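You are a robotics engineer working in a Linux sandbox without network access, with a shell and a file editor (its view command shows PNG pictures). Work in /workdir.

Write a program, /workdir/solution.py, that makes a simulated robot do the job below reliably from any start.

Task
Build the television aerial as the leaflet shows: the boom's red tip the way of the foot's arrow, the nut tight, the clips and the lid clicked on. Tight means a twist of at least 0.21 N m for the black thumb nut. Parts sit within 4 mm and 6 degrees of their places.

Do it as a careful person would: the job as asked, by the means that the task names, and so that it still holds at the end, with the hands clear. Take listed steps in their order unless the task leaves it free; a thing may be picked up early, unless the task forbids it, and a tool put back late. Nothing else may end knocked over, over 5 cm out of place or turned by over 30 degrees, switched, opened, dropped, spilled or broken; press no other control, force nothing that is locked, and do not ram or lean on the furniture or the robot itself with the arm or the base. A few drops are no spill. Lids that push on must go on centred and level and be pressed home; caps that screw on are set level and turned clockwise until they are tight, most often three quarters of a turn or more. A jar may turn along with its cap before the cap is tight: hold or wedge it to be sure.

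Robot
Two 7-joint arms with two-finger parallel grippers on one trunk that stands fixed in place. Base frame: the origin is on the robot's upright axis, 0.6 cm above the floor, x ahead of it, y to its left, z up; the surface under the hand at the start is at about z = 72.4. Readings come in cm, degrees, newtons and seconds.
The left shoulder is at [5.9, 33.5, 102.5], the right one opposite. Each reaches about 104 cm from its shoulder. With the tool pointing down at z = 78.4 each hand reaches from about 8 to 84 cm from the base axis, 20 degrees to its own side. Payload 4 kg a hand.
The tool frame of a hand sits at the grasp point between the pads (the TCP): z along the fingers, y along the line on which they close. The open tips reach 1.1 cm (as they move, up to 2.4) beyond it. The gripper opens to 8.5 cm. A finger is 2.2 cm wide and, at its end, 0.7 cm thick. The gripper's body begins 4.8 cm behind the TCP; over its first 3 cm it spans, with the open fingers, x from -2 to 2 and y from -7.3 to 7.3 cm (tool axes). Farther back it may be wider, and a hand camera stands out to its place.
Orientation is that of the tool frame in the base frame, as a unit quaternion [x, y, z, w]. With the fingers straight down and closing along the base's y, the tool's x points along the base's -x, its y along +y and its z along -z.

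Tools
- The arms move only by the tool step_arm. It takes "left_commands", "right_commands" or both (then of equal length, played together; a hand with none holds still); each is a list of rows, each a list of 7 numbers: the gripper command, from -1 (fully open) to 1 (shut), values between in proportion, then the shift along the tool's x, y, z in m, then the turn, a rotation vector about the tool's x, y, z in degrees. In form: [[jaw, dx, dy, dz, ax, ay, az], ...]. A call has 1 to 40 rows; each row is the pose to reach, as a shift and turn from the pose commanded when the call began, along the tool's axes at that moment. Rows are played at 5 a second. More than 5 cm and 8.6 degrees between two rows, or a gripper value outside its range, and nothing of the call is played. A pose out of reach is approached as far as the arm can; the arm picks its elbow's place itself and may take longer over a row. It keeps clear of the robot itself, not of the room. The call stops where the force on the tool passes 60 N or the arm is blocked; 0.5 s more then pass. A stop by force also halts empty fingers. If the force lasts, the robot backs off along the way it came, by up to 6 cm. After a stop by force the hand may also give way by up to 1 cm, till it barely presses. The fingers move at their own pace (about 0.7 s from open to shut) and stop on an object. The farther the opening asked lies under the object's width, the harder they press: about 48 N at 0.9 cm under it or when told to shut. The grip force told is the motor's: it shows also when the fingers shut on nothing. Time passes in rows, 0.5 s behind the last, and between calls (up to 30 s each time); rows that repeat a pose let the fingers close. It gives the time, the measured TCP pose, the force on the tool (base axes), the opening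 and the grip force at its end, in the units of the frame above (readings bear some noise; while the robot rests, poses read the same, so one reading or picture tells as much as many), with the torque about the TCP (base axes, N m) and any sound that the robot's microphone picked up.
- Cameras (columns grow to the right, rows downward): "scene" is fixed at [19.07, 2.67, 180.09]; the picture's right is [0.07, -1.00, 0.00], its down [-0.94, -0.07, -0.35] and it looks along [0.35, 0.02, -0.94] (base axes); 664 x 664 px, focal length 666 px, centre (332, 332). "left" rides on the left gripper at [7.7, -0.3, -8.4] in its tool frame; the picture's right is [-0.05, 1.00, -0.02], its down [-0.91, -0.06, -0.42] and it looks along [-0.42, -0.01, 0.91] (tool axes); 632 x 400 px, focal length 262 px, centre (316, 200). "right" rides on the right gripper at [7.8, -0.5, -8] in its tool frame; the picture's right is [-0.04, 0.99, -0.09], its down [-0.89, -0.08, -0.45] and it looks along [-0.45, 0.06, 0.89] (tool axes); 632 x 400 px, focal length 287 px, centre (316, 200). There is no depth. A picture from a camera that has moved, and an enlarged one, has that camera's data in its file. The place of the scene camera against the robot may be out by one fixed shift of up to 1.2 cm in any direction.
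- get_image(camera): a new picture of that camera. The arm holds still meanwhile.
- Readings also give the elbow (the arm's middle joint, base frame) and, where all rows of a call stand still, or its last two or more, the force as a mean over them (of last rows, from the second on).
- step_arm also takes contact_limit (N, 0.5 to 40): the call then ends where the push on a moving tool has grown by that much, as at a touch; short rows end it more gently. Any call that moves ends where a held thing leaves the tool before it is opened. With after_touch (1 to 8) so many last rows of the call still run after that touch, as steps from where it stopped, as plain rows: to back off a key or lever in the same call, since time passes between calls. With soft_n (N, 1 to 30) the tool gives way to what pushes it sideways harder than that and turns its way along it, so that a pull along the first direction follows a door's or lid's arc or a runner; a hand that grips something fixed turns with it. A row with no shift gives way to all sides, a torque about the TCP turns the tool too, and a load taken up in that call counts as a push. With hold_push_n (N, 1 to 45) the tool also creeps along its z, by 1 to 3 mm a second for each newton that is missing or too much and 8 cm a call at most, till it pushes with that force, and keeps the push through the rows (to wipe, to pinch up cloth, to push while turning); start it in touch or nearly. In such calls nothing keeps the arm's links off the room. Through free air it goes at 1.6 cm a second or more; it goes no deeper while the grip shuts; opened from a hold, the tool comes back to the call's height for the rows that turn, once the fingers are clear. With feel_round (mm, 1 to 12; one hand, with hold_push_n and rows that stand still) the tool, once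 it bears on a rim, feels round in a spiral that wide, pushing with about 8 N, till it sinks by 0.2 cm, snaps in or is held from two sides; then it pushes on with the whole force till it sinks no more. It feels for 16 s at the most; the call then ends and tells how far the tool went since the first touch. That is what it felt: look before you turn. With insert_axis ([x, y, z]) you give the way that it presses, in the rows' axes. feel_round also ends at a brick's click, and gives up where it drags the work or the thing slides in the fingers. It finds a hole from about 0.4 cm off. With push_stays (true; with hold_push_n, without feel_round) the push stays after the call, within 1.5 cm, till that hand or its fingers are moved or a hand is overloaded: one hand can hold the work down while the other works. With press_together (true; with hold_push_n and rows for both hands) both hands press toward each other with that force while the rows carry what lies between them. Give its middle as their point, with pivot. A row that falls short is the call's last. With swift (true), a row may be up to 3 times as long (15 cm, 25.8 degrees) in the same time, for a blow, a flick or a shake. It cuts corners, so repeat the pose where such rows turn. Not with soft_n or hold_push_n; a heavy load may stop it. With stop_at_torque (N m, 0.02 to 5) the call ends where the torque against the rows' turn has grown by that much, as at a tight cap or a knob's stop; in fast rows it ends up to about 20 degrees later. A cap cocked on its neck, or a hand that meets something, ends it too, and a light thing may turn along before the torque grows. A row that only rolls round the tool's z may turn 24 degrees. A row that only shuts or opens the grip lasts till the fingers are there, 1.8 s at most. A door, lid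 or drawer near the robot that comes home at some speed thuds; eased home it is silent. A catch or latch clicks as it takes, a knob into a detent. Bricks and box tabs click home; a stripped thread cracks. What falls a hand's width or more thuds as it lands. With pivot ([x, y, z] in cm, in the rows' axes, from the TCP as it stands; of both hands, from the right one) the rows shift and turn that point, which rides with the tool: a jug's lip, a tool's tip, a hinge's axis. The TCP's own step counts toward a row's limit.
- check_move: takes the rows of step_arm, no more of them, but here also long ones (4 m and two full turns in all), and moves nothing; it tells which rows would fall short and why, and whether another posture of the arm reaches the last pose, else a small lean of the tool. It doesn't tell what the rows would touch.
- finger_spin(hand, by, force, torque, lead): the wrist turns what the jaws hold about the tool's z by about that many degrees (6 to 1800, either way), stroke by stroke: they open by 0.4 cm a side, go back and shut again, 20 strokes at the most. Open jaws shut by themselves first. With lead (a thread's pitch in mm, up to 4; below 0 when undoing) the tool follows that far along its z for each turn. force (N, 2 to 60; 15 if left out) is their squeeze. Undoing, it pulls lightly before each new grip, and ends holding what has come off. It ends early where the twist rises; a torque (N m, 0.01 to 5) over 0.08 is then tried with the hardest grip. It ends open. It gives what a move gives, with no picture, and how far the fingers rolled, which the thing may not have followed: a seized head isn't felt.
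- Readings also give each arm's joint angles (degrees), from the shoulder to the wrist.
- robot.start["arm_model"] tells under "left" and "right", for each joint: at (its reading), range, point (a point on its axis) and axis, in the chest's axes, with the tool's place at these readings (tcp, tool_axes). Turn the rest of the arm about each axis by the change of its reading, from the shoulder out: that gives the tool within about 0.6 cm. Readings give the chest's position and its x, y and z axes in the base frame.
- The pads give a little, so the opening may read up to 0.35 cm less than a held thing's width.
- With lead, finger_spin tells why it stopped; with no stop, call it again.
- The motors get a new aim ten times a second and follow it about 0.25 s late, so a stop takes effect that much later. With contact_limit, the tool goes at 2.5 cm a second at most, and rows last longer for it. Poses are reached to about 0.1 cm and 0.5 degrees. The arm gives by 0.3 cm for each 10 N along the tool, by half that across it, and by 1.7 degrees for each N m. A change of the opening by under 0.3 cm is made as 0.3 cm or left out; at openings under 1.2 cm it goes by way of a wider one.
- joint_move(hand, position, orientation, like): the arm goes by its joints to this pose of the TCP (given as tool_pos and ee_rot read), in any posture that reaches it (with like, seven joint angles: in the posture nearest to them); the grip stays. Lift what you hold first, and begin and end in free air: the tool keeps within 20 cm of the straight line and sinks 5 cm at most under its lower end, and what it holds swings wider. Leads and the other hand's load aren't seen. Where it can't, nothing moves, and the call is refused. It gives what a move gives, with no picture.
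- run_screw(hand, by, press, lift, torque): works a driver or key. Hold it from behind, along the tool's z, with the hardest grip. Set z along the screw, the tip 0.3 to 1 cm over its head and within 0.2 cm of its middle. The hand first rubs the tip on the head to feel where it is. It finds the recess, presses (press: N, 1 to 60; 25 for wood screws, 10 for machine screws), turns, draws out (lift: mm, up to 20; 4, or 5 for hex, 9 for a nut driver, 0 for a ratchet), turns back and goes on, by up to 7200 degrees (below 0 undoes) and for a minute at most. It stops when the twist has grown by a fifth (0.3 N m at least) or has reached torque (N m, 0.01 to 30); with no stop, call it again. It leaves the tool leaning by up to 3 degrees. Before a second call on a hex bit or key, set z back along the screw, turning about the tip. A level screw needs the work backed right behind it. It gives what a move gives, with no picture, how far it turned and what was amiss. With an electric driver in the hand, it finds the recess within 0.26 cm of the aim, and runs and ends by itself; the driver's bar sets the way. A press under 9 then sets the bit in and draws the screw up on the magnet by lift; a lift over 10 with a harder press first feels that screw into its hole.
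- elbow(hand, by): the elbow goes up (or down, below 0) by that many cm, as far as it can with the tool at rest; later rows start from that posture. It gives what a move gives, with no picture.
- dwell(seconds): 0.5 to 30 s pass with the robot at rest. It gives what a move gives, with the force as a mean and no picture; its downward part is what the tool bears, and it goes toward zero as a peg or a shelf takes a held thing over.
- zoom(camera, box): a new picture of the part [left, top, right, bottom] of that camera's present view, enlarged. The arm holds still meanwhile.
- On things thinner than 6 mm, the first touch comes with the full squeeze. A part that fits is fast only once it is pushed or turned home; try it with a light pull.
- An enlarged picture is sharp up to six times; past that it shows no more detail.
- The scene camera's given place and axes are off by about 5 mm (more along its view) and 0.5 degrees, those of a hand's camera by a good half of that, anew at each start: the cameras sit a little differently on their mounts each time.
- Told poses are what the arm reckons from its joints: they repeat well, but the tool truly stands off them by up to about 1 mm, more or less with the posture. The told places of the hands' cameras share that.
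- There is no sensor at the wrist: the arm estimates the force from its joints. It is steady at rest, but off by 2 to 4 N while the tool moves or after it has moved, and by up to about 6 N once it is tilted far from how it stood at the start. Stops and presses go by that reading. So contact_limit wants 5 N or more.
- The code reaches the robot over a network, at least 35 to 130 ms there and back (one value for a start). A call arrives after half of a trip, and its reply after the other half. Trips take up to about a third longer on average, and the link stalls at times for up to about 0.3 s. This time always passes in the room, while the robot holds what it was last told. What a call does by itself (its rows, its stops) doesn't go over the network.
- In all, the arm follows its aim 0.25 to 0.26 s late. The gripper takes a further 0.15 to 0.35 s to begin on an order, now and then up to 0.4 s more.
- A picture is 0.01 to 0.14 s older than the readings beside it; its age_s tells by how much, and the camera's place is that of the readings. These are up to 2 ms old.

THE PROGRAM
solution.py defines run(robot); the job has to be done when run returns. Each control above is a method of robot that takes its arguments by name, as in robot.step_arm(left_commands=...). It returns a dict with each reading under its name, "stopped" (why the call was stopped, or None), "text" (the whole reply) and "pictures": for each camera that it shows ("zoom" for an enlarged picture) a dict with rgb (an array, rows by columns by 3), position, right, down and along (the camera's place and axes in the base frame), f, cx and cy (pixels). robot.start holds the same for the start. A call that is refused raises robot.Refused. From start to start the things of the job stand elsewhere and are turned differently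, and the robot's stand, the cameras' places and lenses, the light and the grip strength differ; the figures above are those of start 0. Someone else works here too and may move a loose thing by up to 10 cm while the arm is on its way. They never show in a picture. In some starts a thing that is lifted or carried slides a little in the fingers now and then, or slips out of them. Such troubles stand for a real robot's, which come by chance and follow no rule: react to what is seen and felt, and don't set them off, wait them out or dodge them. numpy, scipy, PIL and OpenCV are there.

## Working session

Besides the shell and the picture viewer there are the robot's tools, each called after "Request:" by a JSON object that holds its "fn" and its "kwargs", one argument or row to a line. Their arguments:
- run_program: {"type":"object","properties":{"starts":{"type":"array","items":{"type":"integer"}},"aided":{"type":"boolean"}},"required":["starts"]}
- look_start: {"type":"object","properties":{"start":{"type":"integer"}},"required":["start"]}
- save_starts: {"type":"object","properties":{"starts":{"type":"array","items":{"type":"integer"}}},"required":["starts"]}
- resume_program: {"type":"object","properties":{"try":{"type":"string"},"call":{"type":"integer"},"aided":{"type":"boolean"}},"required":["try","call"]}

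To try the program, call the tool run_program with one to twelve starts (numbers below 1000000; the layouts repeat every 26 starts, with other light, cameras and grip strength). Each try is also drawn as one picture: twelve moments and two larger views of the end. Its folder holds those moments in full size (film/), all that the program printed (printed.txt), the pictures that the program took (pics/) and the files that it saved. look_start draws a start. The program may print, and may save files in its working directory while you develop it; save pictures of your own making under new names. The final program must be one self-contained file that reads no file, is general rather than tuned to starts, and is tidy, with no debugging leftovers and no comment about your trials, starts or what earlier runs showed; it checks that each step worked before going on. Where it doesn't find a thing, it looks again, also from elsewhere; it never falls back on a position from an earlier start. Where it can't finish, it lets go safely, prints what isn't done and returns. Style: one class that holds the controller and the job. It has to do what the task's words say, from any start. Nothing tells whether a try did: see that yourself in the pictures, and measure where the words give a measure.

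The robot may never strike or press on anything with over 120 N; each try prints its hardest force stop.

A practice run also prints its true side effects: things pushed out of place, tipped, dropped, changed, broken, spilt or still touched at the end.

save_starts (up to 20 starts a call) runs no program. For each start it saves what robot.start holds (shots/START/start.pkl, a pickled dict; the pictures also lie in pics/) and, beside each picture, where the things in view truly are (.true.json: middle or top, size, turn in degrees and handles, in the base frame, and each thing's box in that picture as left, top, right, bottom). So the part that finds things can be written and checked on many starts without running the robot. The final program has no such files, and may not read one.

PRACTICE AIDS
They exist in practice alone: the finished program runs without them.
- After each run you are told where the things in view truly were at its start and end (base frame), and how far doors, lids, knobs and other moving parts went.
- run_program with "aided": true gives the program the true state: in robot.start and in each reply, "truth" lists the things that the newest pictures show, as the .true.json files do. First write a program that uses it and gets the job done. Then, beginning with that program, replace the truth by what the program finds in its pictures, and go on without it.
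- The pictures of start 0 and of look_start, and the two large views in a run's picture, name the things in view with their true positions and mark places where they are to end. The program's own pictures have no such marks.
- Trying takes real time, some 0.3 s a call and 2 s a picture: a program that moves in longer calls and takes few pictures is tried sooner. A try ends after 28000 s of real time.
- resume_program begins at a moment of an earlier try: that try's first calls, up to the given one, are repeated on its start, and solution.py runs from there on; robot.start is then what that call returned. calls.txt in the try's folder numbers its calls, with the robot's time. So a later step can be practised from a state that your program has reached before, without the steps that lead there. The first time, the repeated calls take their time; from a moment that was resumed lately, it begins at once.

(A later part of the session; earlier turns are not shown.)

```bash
    # ------------------------------------------------------------ bringing a part to its seat

    def seat_effort(self, hand, kind, seat, grip):
        return np.array([effort(self.arms[hand], seat @ same @ grip, 3.0 if kind == "nut" else 33.0)
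                         for same in alike(kind)])

    def seat_for(self, hand, thing, seat, grip, width):
        """Of the ways round in which a part fits its seat, the best for this grip, or None."""
        costs = self.seat_effort(hand, thing.kind, seat, grip)
        for index in np.argsort(costs)[:np.isfinite(costs).sum()]:
            pose = seat @ alike(thing.kind)[index]
            if self.room_for(thing, pose @ shift(z=0.4 * (thing.kind == "balun")), grip, width + 0.7) > 0.05:
                return pose
        return None

    def meetings(self, giver, height):
        """Poses for a rod at which the hands can meet on it, leaning apart, its top toward the taker."""
        point = carry(self.site, (-3, -17, height))
        return [shift(*point) @ turn(z=yaw) @ turn(x=45 * SIDE_OF[giver]) @ turn(z=90 * side)
                for yaw in (0, -25, 25) for side in SIDES]

    def plan_fetch(self, thing, seat):
        """A grip with which a part can be seated, or a rod on its side be handed over."""
        ways = grips(thing.kind, self.scale)
        if thing.kind in ROD_LENGTH and tilt(thing.pose) > 45:
            near_clip = np.where(np.abs((ways.poses @ [0, 0, 1.8, 1])[:, 1]) < 3.9 * self.scale, np.inf, 0.0)
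            return self.plan_grip(thing, lambda hand: near_clip + 0.3 * np.min(
                [effort(self.arms[hand], pose @ ways.poses, 68) for pose in self.meetings(hand, 9)], 0))
        return self.plan_grip(
            thing, lambda hand: self.seat_effort(hand, thing.kind, seat, ways.poses).min(0),
            lambda hand, index: self.seat_for(hand, thing, seat, ways.poses[index], ways.widths[index]) is not None)

    def hand_over(self, giver, seat):
        """The other hand takes the held rod by its clip; gives that hand."""
        thing, taker = self.held[giver], OTHER[giver]
        ways = grips(thing.kind, self.scale)
        square = np.flatnonzero((ways.widths > 1.2) & (ways.costs == 0) & (ways.poses[:, 2, 2] < -0.999))
        opening = ways.widths[square[0]] + 1.6
        options = [(effort(self.arms[giver], pose @ thing.grip, 75) + height / 3
                    + effort(self.arms[taker], pose @ ways.poses[index], 75), pose, index)
                   for height in (8, 11, 14, 18) for pose in self.meetings(giver, height) for index in square]
        for cost, pose, index in sorted(options, key=lambda option: option[0]):
            hands = self.load(giver, pose @ thing.grip) + [body(hand_model(WIDE_OPEN), pose @ ways.poses[index])]
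            if cost < np.inf and clearance(hands, self.obstacles(giver) + [self.board]) > 1.5:
                break
        else:
            raise RuntimeError(f"no place to hand the {thing.kind} over")
        self.travel(giver, pose @ thing.grip)
        self.jaws(taker, WIDE_OPEN)
        self.travel(taker, thing.pose @ ways.poses[index] @ shift(z=-STAND_OFF))
        if not self.refit(thing, self.close_views(taker, carry(thing.pose, (0, 0, 1.5)), 10), 0.3, 5.0):
            raise RuntimeError(f"the {thing.kind} has shifted in the fingers")
        thing.grip = inv(thing.pose) @ self.pose(giver)
        self.close_on(taker, thing, index, opening)
        self.held[taker] = self.held.pop(giver)
        self.jaws(giver, 2.6)
        self.back_off(giver)
        self.park(giver)
        return taker

    def fetch(self, kind, seat):
        """Gets a part of this kind into a hand that can seat it; gives the hand."""
        if all(thing.built for thing in self.of_kind(kind)):
            self.hunt(kind)
        loose = sorted((thing for thing in self.of_kind(kind) if not thing.built),
                       key=lambda thing: apart(thing.pose, seat))
        thing = next((thing for thing in loose if self.plan_fetch(thing, seat)), loose[0])
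        self.uncover(thing, functools.partial(self.plan_grip, thing, lambda hand: 0.0))
        if self.plan_fetch(thing, seat) is None:
            self.move_aside(thing)
        hand = self.take(thing, functools.partial(self.plan_fetch, thing, seat))
        self.lift(hand)
        return self.hand_over(hand, seat) if tilt(thing.pose) > 45 else hand

    def seat_of(self, step):
        return self.of_kind(step[1])[0].pose @ shift(*np.multiply(step[2], self.scale))

    def look_at_seat(self, hand, step):
        """Fresh views of the step's seat, with which the aerial's pose is corrected."""
        point = carry(self.seat_of(step), (0, 0, step[3] + 1))
        views = self.close_views(hand, point, 9)
        if hand in self.held:
            self.refit_held(hand, views)
        self.refit_aerial(views, point)
        self.refit(self.of_kind(step[1])[0], views, 0.08, 0.7)
        return views

    def aim(self, hand, step):
        """The tool's pose with the held part in its seat."""
        thing = self.held[hand]
        seat = self.seat_of(step)
        if apart(thing.pose, seat) < 8:
            pose = min((seat @ same for same in alike(thing.kind)), key=lambda pose: np.abs(pose - thing.pose).sum())
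            if tilt(inv(pose) @ thing.pose) < 30:
                return pose @ thing.grip
        pose = self.seat_for(hand, thing, seat, thing.grip, thing.width)
        if pose is None:
            raise RuntimeError(f"the {thing.kind} can't be seated as it is held")
        return pose @ thing.grip

    def seat(self, hand, step):
        """Lowers the held part into its seat, by eye and then by feel."""
        kind, entry = step[0], step[3] * self.scale
        proud = {"nut": 0.85, "balun": 0.75, "boom": 0.3}.get(kind, 0.35)
        for attempt in range(4):
            self.travel(hand, shift(z=entry + 1.8) @ self.aim(hand, step))
            self.look_at_seat(hand, step)
            goal = self.aim(hand, step)
            self.settle(hand, shift(z=entry + 0.6) @ goal)
            self.feel(hand, shift(z=-0.35) @ goal, 7.0, 0.2)
            left = self.pose(hand)[2, 3] - goal[2, 3]
            if left > proud and attempt and kind in ("boom", "nut"):
                self.play(hand, np.zeros((5, 6)), hold_push_n=9, feel_round=3)
                left = self.pose(hand)[2, 3] - goal[2, 3]
            if left < proud:
                return
            self.lift(hand, entry + 1.8 - left)
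        raise RuntimeError(f"the {kind} doesn't go into its seat")

    # ------------------------------------------------------------ the steps

    def place_foot(self):
        """Draws the foot to the middle of the mat, where both hands reach all of the aerial."""
        if not self.of_kind("foot"):
            self.hunt("foot")
        foot, ways = self.of_kind("foot")[0], grips("foot", self.scale)
        plan = functools.partial(self.plan_grip, foot, lambda hand: effort(self.arms[hand], self.site @ ways.poses))
        end = placed(foot.pose, np.r_[self.site[:2, 3], foot.pose[2, 3]])
        self.reserved = [body(foot.model, foot.pose + u * (end - foot.pose)) for u in np.linspace(0.1, 1, 10)]
        in_way = [thing for thing in self.things if thing is not foot and (
            clearance([thing], self.reserved) < min(1.0, clearance([thing], [foot]) - 0.2)
            or thing.kind != "boom" and clearance([thing], [self.building_room()]) < 0)]
        for thing in sorted(in_way, key=lambda thing: thing.pose[0, 3]):
            self.move_aside(thing)
        hand = self.take(foot, plan)
        self.lift(hand, 1.2)
        self.follow(hand, [shift(*(end - foot.pose)[:2, 3] * 0.8) @ self.pose(hand)], 1.5)
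        self.set_down(hand, self.site)
        self.jaws(hand, WIDE_OPEN)
        self.inspect(hand, foot)
        off, angle = misfit("foot", foot.pose, self.site)
        if np.linalg.norm(off) > 2 or angle > 8:
            raise RuntimeError("the foot isn't where it was set down")
        foot.built, self.reserved = True, []

    def over_boom(self, hand, x, z, yaws, lean=0.0):
        """The easiest tool pose over the boom with the shut fingertips at x and z."""
        boom = self.of_kind("boom")[0].pose
        tools = np.array([boom @ shift(x * self.scale, 0, z * self.scale) @ turn(y=lean) @ turn(z=yaw) @ turn(x=180)
                          @ shift(z=-tip_reach(0)) for yaw in yaws])
        return tools[effort(self.arms[hand], tools).argmin()]

    def touch(self, hand, tool):
        """Sets the shut fingertips down at the pose; gives the force that was read in free air."""
        self.jaws(hand, 0.0)
        self.travel(hand, tool @ shift(z=-2.5))
        self.settle(hand, tool @ shift(z=-1.0))
        free = self.push(hand)
        self.feel(hand, tool @ shift(z=0.5), 6.0, 0.2)
        return free

    def bear_on(self, hand, free, force, clicks=None):
        """Pushes down, step by step, up to the force or till something clicks."""
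        for _ in range(9):
            lacking = force - (self.push(hand) - free)
            if lacking < 2 or clicks is not None and self.clicks > clicks:
                break
            self.follow(hand, [shift(z=-min(0.4, lacking / 30)) @ self.pose(hand)], 0.2)

    def press(self, thing):
        """Presses a seated part till it clicks, the other hand keeping the aerial from tipping."""
        boom, clicks = self.of_kind("boom")[0], self.clicks
        top = {"dipole": 1.93, "lid": 1.35, "balun": 1.56}.get(thing.kind, 2.98) * self.scale
        x, _, z = carry(inv(boom.pose) @ thing.pose, (0, 0, top)) / self.scale
        hand = "left" if x * boom.pose[1, 0] > 0 else "right"
        helper = OTHER[hand]
        if abs(x) > 10:
            lid = self.of_kind("lid")[0] if x > 0 else None
            rest = carry(inv(boom.pose) @ lid.pose, (0, 0, 1.35)) / self.scale if lid else (11.0, 0, 1.5)
            self.step_back(hand, x)
            self.step_back(helper, rest[0])
            self.bear_on(helper, self.touch(helper, self.over_boom(helper, rest[0], rest[2], (90, -90))), 14.0)
        else:
            self.park(helper)
        self.bear_on(hand, self.touch(hand, self.over_boom(hand, x, z, (90, -90))), 46.0, clicks)
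        self.back_off(hand, STAND_OFF + 1)
        if abs(x) > 10:
            self.back_off(helper)
        return hand, self.clicks > clicks

    def step_back(self, hand, x):
        """Parks the hand if it is over the other half of the boom than x."""
        if carry(inv(self.of_kind("boom")[0].pose), self.pose(hand)[:3, 3])[0] * np.sign(x) < 8:
            self.park(hand)

    def twist_felt(self, hand):
        self.call("dwell", seconds=0.5)
        return self.last[f"{hand}_torque"][2]

    def roll(self, hand, angle, feed=0.0, **options):
        share = np.linspace(0, 1, int(abs(angle) / 20) + 2)[1:]
        return self.play(hand, np.outer(share, [0, 0, feed * angle / 360, 0, 0, angle]), **options)

    def tighten(self, hand):
        """Runs the held nut down the stud, stroke by stroke, while the other hand holds the boom."""
        nut, helper, boom = self.held.pop(hand), OTHER[hand], self.of_kind("boom")[0]
        end = SIDE_OF[helper] * np.sign(boom.pose[1, 0])
        hold = self.over_boom(helper, 17.0 * end, 0.1, [90 - 90 * end], 25 * end)
        self.jaws(helper, 4.0)
        self.travel(helper, hold @ shift(z=-4))
        self.settle(helper, hold @ shift(z=-3))
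        self.feel(helper, hold)
        self.jaws(helper, 0.0)
        tight = False
        for _ in range(16):
            free = self.twist_felt(hand)
            self.jaws(hand, nut.width - 0.5)
            while not tight and posture(self.arms[hand], self.pose(hand)).twist > -125:
                self.roll(hand, posture(self.arms[hand], self.pose(hand)).twist + 140, 0.1, stop_at_torque=0.45)
                tight = self.twist_felt(hand) - free > 0.4
            self.jaws(hand, nut.width + 1.2)
            if tight:
                break
            self.roll(hand, posture(self.arms[hand], self.pose(hand)).twist - 140)
        self.jaws(helper, 4.0)
        self.back_off(helper)
        self.back_off(hand)
        return tight

    def install(self, step):
        """Does one step of the leaflet and checks it."""
        kind = step[0]
        hand = self.fetch(kind, self.seat_of(step))
        thing, clicks = self.held[hand], self.clicks
        self.seat(hand, step)
        fast = self.clicks > clicks or kind in ("boom", "balun")
        if kind == "nut":
            fast = self.tighten(hand)
        else:
            self.let_go(hand, 0.7)
        self.check_seated(hand, thing, step)
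        if not fast and kind != "nut":
            hand, fast = self.press(thing)
            self.check_seated(hand, thing, step)
        if not fast:
            print(f"the {kind} may not be fast")

    def check_seated(self, hand, thing, step):
        self.jaws(hand, WIDE_OPEN)
        thing.built = False
        views = self.look_at_seat(hand, step)
        thing.pose = self.seat_of(step)
        seen = self.refit(thing, views, 0.2, 3.0)
        off, angle = misfit(thing.kind, thing.pose, self.seat_of(step))
        if not seen or np.linalg.norm(off[:2]) > 0.35 or abs(off[2]) > 0.7 or angle > 7:
            raise RuntimeError(f"the {thing.kind} doesn't sit right")
        thing.built = True

    def free_hands(self):
        """Puts down what the hands hold and draws them back."""
        for hand in sorted(SIDE_OF, key=lambda hand: hand in self.held):
            if hand in self.held:
                self.lift(hand, 3.0)
                self.park(OTHER[hand])
                self.set_down(hand, self.free_place(hand))
            elif self.pose(hand)[2, 3] < ROUGH_LEVEL + 25:
                if self.width(hand) > 0.3:
                    self.jaws(hand, max(self.opening[hand], min(self.width(hand) + 1, WIDE_OPEN)))
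                self.back_off(hand, 5.0)

    def persist(self, action, *arguments):
        for _ in range(5):
            try:
                return action(*arguments)
            except RuntimeError as setback:
                print(f"{setback}; trying again")
            try:
                self.free_hands()
            except RuntimeError as setback:
                print(setback)
        raise RuntimeError("too many setbacks")

    def get_ready(self):
        for hand, side in SIDE_OF.items():
            self.call("joint_move", hand=hand, position=[36, 36 if side > 0 else -31, 103], orientation=[1, 0, 0, 0],
                      like=[0, 10, 0, 115, 0, 55, 0] if side > 0 else [15, 10, 20, 115, -5, 55, 0])
        for hand in SIDE_OF:
            self.calibrate(hand)
            self.park(hand)

    def build(self):
        self.get_ready()
        self.take_stock()
        self.persist(self.place_foot)
        for step in STEPS:
            self.persist(self.install, step)
        for hand in SIDE_OF:
            self.park(hand)


def run(robot):
    AerialBuilder(robot).build()
E
python - <<'E'
s=open('/workdir/src/10_geom.py').read()
s=s.replace("import itertools\n","import functools\nimport itertools\n")
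open('/workdir/src/10_geom.py','w').write(s)
s=open('/workdir/src/25_find.py').read()
a=s.index('PATCHES = '); b=s.index('def on_level')
s=s[:a]+'''PATCHES = {"foot": (RED, 1.0, 2.2, (5.2, 0, 1.2)), "boom": (RED, 0.6, 1.8, (20.0, 0, 1.1)),
           "yellow": (YELLOW, 1.0, 2.6, (0, 0, 1.9)), "orange": (ORANGE, 1.0, 2.6, (0, 0, 1.9)),
           "blue": (BLUE, 1.0, 2.6, (0, 0, 1.9)), "dipole": (LIGHT, 2.0, 4.0, (0, 0, 2.5)),
           "lid": (GREY, 2.0, 4.0, (0, 0, 0.9)), "reflector": (GREY, 0.9, 2.4, (0, 0, 1.9)),
           "nut": (GREY, 1.4, 2.2, (0, 0, 1.1)), "balun": (GREEN, 0.3, 4.0, (0, 0, 0.2))}


'''+s[b:]
open('/workdir/src/25_find.py','w').write(s)
E
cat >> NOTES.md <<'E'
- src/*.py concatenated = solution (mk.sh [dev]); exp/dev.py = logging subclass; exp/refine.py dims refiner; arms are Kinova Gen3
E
```

```text
(no output)
```

```bash
cd /workdir && ls && wc -l src/*.py && cat src/10_geom.py src/15_parts.py
```

```text
exp
mont.py
pics
runs
shots
solution.py
src
start0
tmp
  204 src/10_geom.py
   83 src/15_parts.py
  112 src/20_vision.py
  210 src/25_find.py
  117 src/30_plan.py
  738 src/40_job.py
 1464 total
"""Builds the television aerial of the leaflet with two arms.

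The parts are found by fitting solid models to the edges in the hand cameras' pictures.
Lengths are in cm, angles in degrees, forces in N; a pose is a 4 x 4 matrix in the base frame.
"""
import functools
import itertools
from functools import lru_cache
from types import SimpleNamespace

import cv2
import numpy as np
from scipy import ndimage
from scipy.spatial.transform import Rotation, Slerp

# ---------------------------------------------------------------- poses

UP = np.array([0.0, 0.0, 1.0])


def unit(v):
    return v / np.maximum(np.linalg.norm(v, axis=-1, keepdims=True), 1e-9)


def wrap(angle):
    return (angle + 180.0) % 360.0 - 180.0


def shift(x=0.0, y=0.0, z=0.0):
    pose = np.eye(4)
    pose[:3, 3] = x, y, z
    return pose


def turn(x=0.0, y=0.0, z=0.0):
    """The pose of a rotation vector."""
    pose = np.eye(4)
    pose[:3, :3] = cv2.Rodrigues(np.radians([x, y, z]))[0]
    return pose


def turn_of(pose):
    return np.degrees(Rotation.from_matrix(pose[:3, :3]).as_rotvec())


def placed(pose, point):
    """The same orientation at another point."""
    return shift(*(point - pose[:3, 3])) @ pose


def carry(pose, points):
    return np.asarray(points, float) @ pose[:3, :3].T + pose[:3, 3]


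def heading(v):
    return np.degrees(np.arctan2(v[1], v[0]))


def tilt(pose):
    return np.degrees(np.arccos(np.clip(pose[2, 2], -1, 1)))


def levelled(pose):
    """The pose with its steepest axis set upright."""
    axis = pose[:3, np.abs(pose[2, :3]).argmax()]
    across = np.cross(axis * np.sign(axis[2]), UP)
    return placed(turn(*unit(across) * np.degrees(np.arcsin(np.linalg.norm(across)))) @ pose, pose[:3, 3])


def apart(a, b):
    return np.linalg.norm(a[:3, 3] - b[:3, 3])


def tool_pose(point, yaw, lean=(0.0, 0.0)):
    """A downward tool: its x has the heading yaw, then the fingers lean toward +x and +y."""
    return shift(*point) @ turn(lean[1], -lean[0]) @ turn(z=yaw) @ turn(x=180)


def yaw_and_lean(pose):
    lean = unit(pose[:2, 2]) * (180.0 - tilt(pose))
    return heading((turn(-lean[1], lean[0]) @ pose)[:3, 0]), lean


inv = np.linalg.inv

# ---------------------------------------------------------------- solid models


def box(x, y, z):
    """A block; each extent is (from, to) or a half width."""
    span = np.array([(-e, e) if np.isscalar(e) else sorted(e) for e in (x, y, z)], float)
    return shift(*span.mean(1)), np.diff(span)[:, 0] / 2, False


def tube(a, b, radius):
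    a, b = np.array(a, float), np.array(b, float)
    axis = unit(b - a)
    pose = shift(*(a + b) / 2) @ turn(z=heading(axis)) @ turn(y=np.degrees(np.arccos(axis[2])))
    return pose, np.array([radius, radius, np.linalg.norm(b - a) / 2]), True


def ring(x, y, z, radius):
    corners = int(np.clip(radius * 26, 10, 36))
    angles = np.linspace(0, 2 * np.pi, corners + 1)
    radius = radius / np.cos(np.pi / corners)
    return [(x + radius * np.cos(a), y + radius * np.sin(a), z) for a in angles]


def in_solids(model, points):
    return (np.reshape(points, (1, -1, 3)) - model.frames[:, None, :3, 3]) @ model.frames[:, :3, :3]


def distance(model, points):
    """Signed distance from the model's surface to each point."""
    local = in_solids(model, points)
    out = np.abs(local) - model.halves[:, None]
    tubes = model.tubes
    out[tubes, :, 0] = np.hypot(local[tubes, :, 0], local[tubes, :, 1]) - model.halves[tubes, :1]
    out[tubes, :, 1] = -1e3
    return (np.linalg.norm(np.maximum(out, 0), axis=2) + np.minimum(out.max(2), 0)).min(0)


def hidden(model, points, eye, grow=-0.02):
    """Which points the model hides from the eye."""
    size = model.halves[:, None] + grow
    start = in_solids(model, points) / size
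    ray = in_solids(model, eye) / size - start + 1e-9
    low, high = (-1 - start) / ray, (1 - start) / ray
    near = np.maximum(np.minimum(low, high).max(2), 0)
    far = np.minimum(np.maximum(low, high).min(2), 1)
    start, ray = start[..., :2], ray[..., :2]
    closest = np.clip(-(start * ray).sum(2) / (ray * ray).sum(2), near, far)
    within = np.linalg.norm(start + closest[..., None] * ray, axis=2) < 1
    return ((near < far) & (within | ~model.tubes[:, None])).any(0)


def make_model(solids, lines=(), scale=1.0, pitch=0.3):
    """Solids, with points along their edges, their outlines and the lines drawn on them."""
    frames = np.reshape([solid[0] for solid in solids], (-1, 4, 4))
    halves = np.reshape([solid[1] for solid in solids], (-1, 3))
    model = SimpleNamespace(frames=frames, halves=halves, tubes=np.array([solid[2] for solid in solids], bool))
    rows = []

    def sample(a, b, radius=0.0):
        length = np.linalg.norm(b - a)
        count = max(1, round(length / (pitch * max(1.0, length / 3) ** 0.6)))
        points = a + np.outer((np.arange(count) + 0.5) / count, b - a)
        return np.c_[points, np.tile([*unit(b - a), radius], (count, 1))]

    lines = [np.array(line, float) for line in lines]
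    for pose, half, is_tube in solids:
        if is_tube:
            ends = carry(pose, [-half[2] * UP, half[2] * UP])
            rows += [sample(*ends, half[0]), sample(*ends, -half[0])]
            for z in (-half[2], half[2]):
                rim = ring(0, 0, z, half[0])
                if distance(model, carry(pose, np.multiply(rim, [0.7, 0.7, 1.03]))).min() > 0:
                    lines.append(carry(pose, rim))
            continue
        for axis, u, v in itertools.product(range(3), (-1, 1), (-1, 1)):
            edge = sample(*carry(pose, half * np.roll([[-1, u, v], [1, u, v]], axis, 1)))
            probes = np.roll([[0, -u, v], [0, u, v], [0, u, -v]], axis, 1) @ pose[:3, :3].T
            filled = sum(distance(model, edge[:, :3] + 0.01 * p) < 0 for p in probes)
            rows.append(edge[filled % 2 == 0])
    rows += [sample(a, b) for line in lines for a, b in zip(line, line[1:])]
    rows = np.vstack(rows)
    model.points, model.tangents, model.radii = rows[:, :3] * scale, rows[:, 3:6], rows[:, 6] * scale
    frames[:, :3, 3] *= scale
    halves *= scale
    return model


def joined(things, frame):
    """One model of several placed ones, in the given frame."""
    models, poses = [thing.model for thing in things], [inv(frame) @ thing.pose for thing in things]
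    return SimpleNamespace(
        frames=np.vstack([pose @ model.frames for model, pose in zip(models, poses)]),
        points=np.vstack([carry(pose, model.points) for model, pose in zip(models, poses)]),
        tangents=np.vstack([model.tangents @ pose[:3, :3].T for model, pose in zip(models, poses)]),
        **{name: np.concatenate([vars(model)[name] for model in models]) for name in ("halves", "tubes", "radii")})


def body(model, pose):
    return SimpleNamespace(model=model, pose=pose)


def clearance(bodies, others, far=3.0):
    """Least distance, up to far, between two groups of placed models; below zero where they overlap."""
    least = far
    for pair in itertools.product(bodies, others):
        for solid, probe in (pair, pair[::-1]):
            points = carry(inv(solid.pose) @ probe.pose, probe.model.points)
            low, high = solid.model.points.min(0), solid.model.points.max(0)
            near = np.maximum(low - points, points - high).max(1) < max(least, 0) + 1.5
            if near.any():
                least = min(least, (distance(solid.model, points[near]) - thickness(probe.model)[near]).min())
    return least


def thickness(model):
    """Wires are probed by their axes, stout cylinders by their rims."""
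    return np.where(np.abs(model.radii) < 0.5, np.abs(model.radii), 0.0)


# ---------------------------------------------------------------- the kit, at its nominal size
# Each part's frame has its origin on the underside, x along the boom and z up.

ROD_LENGTH = {"reflector": 24.0, "blue": 14.0, "yellow": 12.5, "orange": 11.0}
RIBS = {"dipole": (-12.8,), "reflector": (-18.5,), "blue": (-7.6, -3.4), "yellow": (4.4, 8.8),
        "orange": (13.2, 17.6)}
SIDES = (-1, 1)


@lru_cache(maxsize=None)
def part_model(kind, scale):
    solids = [box(0.79, (side * 0.82, side * 1.18), (0, 1.0)) for side in SIDES]
    lines = []
    if kind in ROD_LENGTH:
        solids += [box(0.79, 1.18, (1.0, 2.98))]
        solids += [tube((0, side * 1.18, 2.35), (0, side * ROD_LENGTH[kind] / 2, 2.35), 0.34) for side in SIDES]
    elif kind == "dipole":
        solids += [box(0.79, 1.18, (1.0, 1.7)), box(2.0, 2.3, (1.7, 1.93))]
        bend = [(1.2 * np.cos(a), 9.0 + 1.2 * np.sin(a)) for a in np.linspace(0, np.pi, 5)]
        for side in SIDES:
            wire = [(x, side * y, 2.5) for x, y in [(1.2, 2.3), *bend, (-1.2, 2.3)]]
            solids += [tube(a, b, 0.29) for a, b in zip(wire, wire[1:])]
            solids += [box((side * 1.77, side * 2.0), 2.3, (1.93, 3.3)),
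                       box(1.77, (side * 2.07, side * 2.3), (1.93, 3.3))]
    elif kind == "foot":
        solids = [box(8.44, 5.44, (0, 1.2)), tube((0, 0, 1.2), (0, 0, 5.0), 1.2), box(1.59, 1.21, (5.0, 5.5)),
                  tube((0, 0, 5.5), (0, 0, 7.75), 0.31)]
        for side in SIDES:
            solids += [box(1.59, (side * 0.95, side * 1.21), (5.5, 6.4)),
                       box(1.59, (side * 0.79, side * 0.95), (5.5, 6.1))]
        lines = [[(4.33, 1.1, 1.2), (7.03, 0, 1.2), (4.33, -1.1, 1.2), (4.33, 1.1, 1.2)], ring(0, 0, 8.1, 0.21)]
    elif kind == "boom":
        solids = [box((-20.0, 19.4), 0.74, (0, 1.5)), box((19.4, 20.6), 0.78, (-0.03, 1.53))]
        lines = [ring(0, 0, z, 0.36) for z in (0, 1.5)]
        for x in itertools.chain(*RIBS.values()):
            solids += [box((x - 0.21, x + 0.21), 0.61, (1.5, 1.6))]
            lines += [[(x, -0.61, 1.9), (x, 0.61, 1.9)]]
    elif kind == "nut":
        solids = [tube((0, 0, 0.6), (0, 0, 1.8), 1.4), tube((0, 0, 0), (0, 0, 0.6), 0.85)]
        lines = [ring(0, 0, z, 0.31) for z in (0, 1.8)]
    elif kind == "lid":
        solids = [box(2.27, 2.57, (0, 1.35))]
    else:
        solids = [box(1.58, 1.88, (0, 0.16)), box(0.62, 0.7, (0.16, 1.48))]
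        lines = [ring(1.1 * u, 1.4 * v, 0.16, 0.28) for u in SIDES for v in SIDES]
        lines += [[(-0.62, y + side * 0.05, 1.56), (0.62, y + side * 0.05, 1.56)]
                  for y in (-0.35, 0, 0.35) for side in SIDES]
    return make_model(solids, lines, scale)


def tip_reach(opening):
    """How far the fingertips stand out beyond the TCP."""
    return np.sqrt(5.63 ** 2 - (opening / 2 - 0.6) ** 2) - 3.19


@lru_cache(maxsize=None)
def pad_model(opening):
    """Those edges of the finger pads that the hand's camera sees."""
    tip, lines = tip_reach(opening), []
    root, corner = tip - 3.75, tip - 0.45
    for side in SIDES:
        inner, lining, outer = (side * (opening / 2 + depth) for depth in (0, 0.15, 0.657))
        lines += [[(1.1, lining, corner), (1.1, lining, root), (1.1, outer, root), (1.1, outer, corner)],
                  [(0.97, inner, tip - 0.173), (0.97, outer, tip - 0.173)],
                  [(0.6, inner, tip), (-0.6, inner, tip)], [(-1.1, inner, corner), (-1.1, inner, root)]]
    return make_model([], lines, pitch=0.1)


@lru_cache(maxsize=None)
def hand_model(opening, whole=True):
    """The gripper; whole, also its camera and the wrist."""
    half, tip = opening / 2, tip_reach(opening)
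    solids = [box(1.95, 6.3 + half / 4, (-9.5, -4.8)), box(3.8, 4.3, (-16, -7.5))]
    for side in SIDES:
        solids += [box(1.1, (side * half, side * (half + 0.7)), (tip - 3.75, tip)),
                   box(0.75, (side * half, side * (half + 1.4)), (tip - 3.75, tip - 0.45)),
                   box(1.95, (side * half, side * (half + 3.3)), (-4.8, tip - 3.75))]
    if whole:
        solids += [box((3.8, 11.0), 2.5, (-13, -7.3)), box((3.8, 7.2), 4.6, (-17.5, -13)),
                   box((-6.5, -3.8), 2.0, (-13.5, -9)), box(4.0, 4.0, (-26, -16)), box(5.0, 5.0, (-36, -26))]
    return make_model(solids, pitch=0.5)
```

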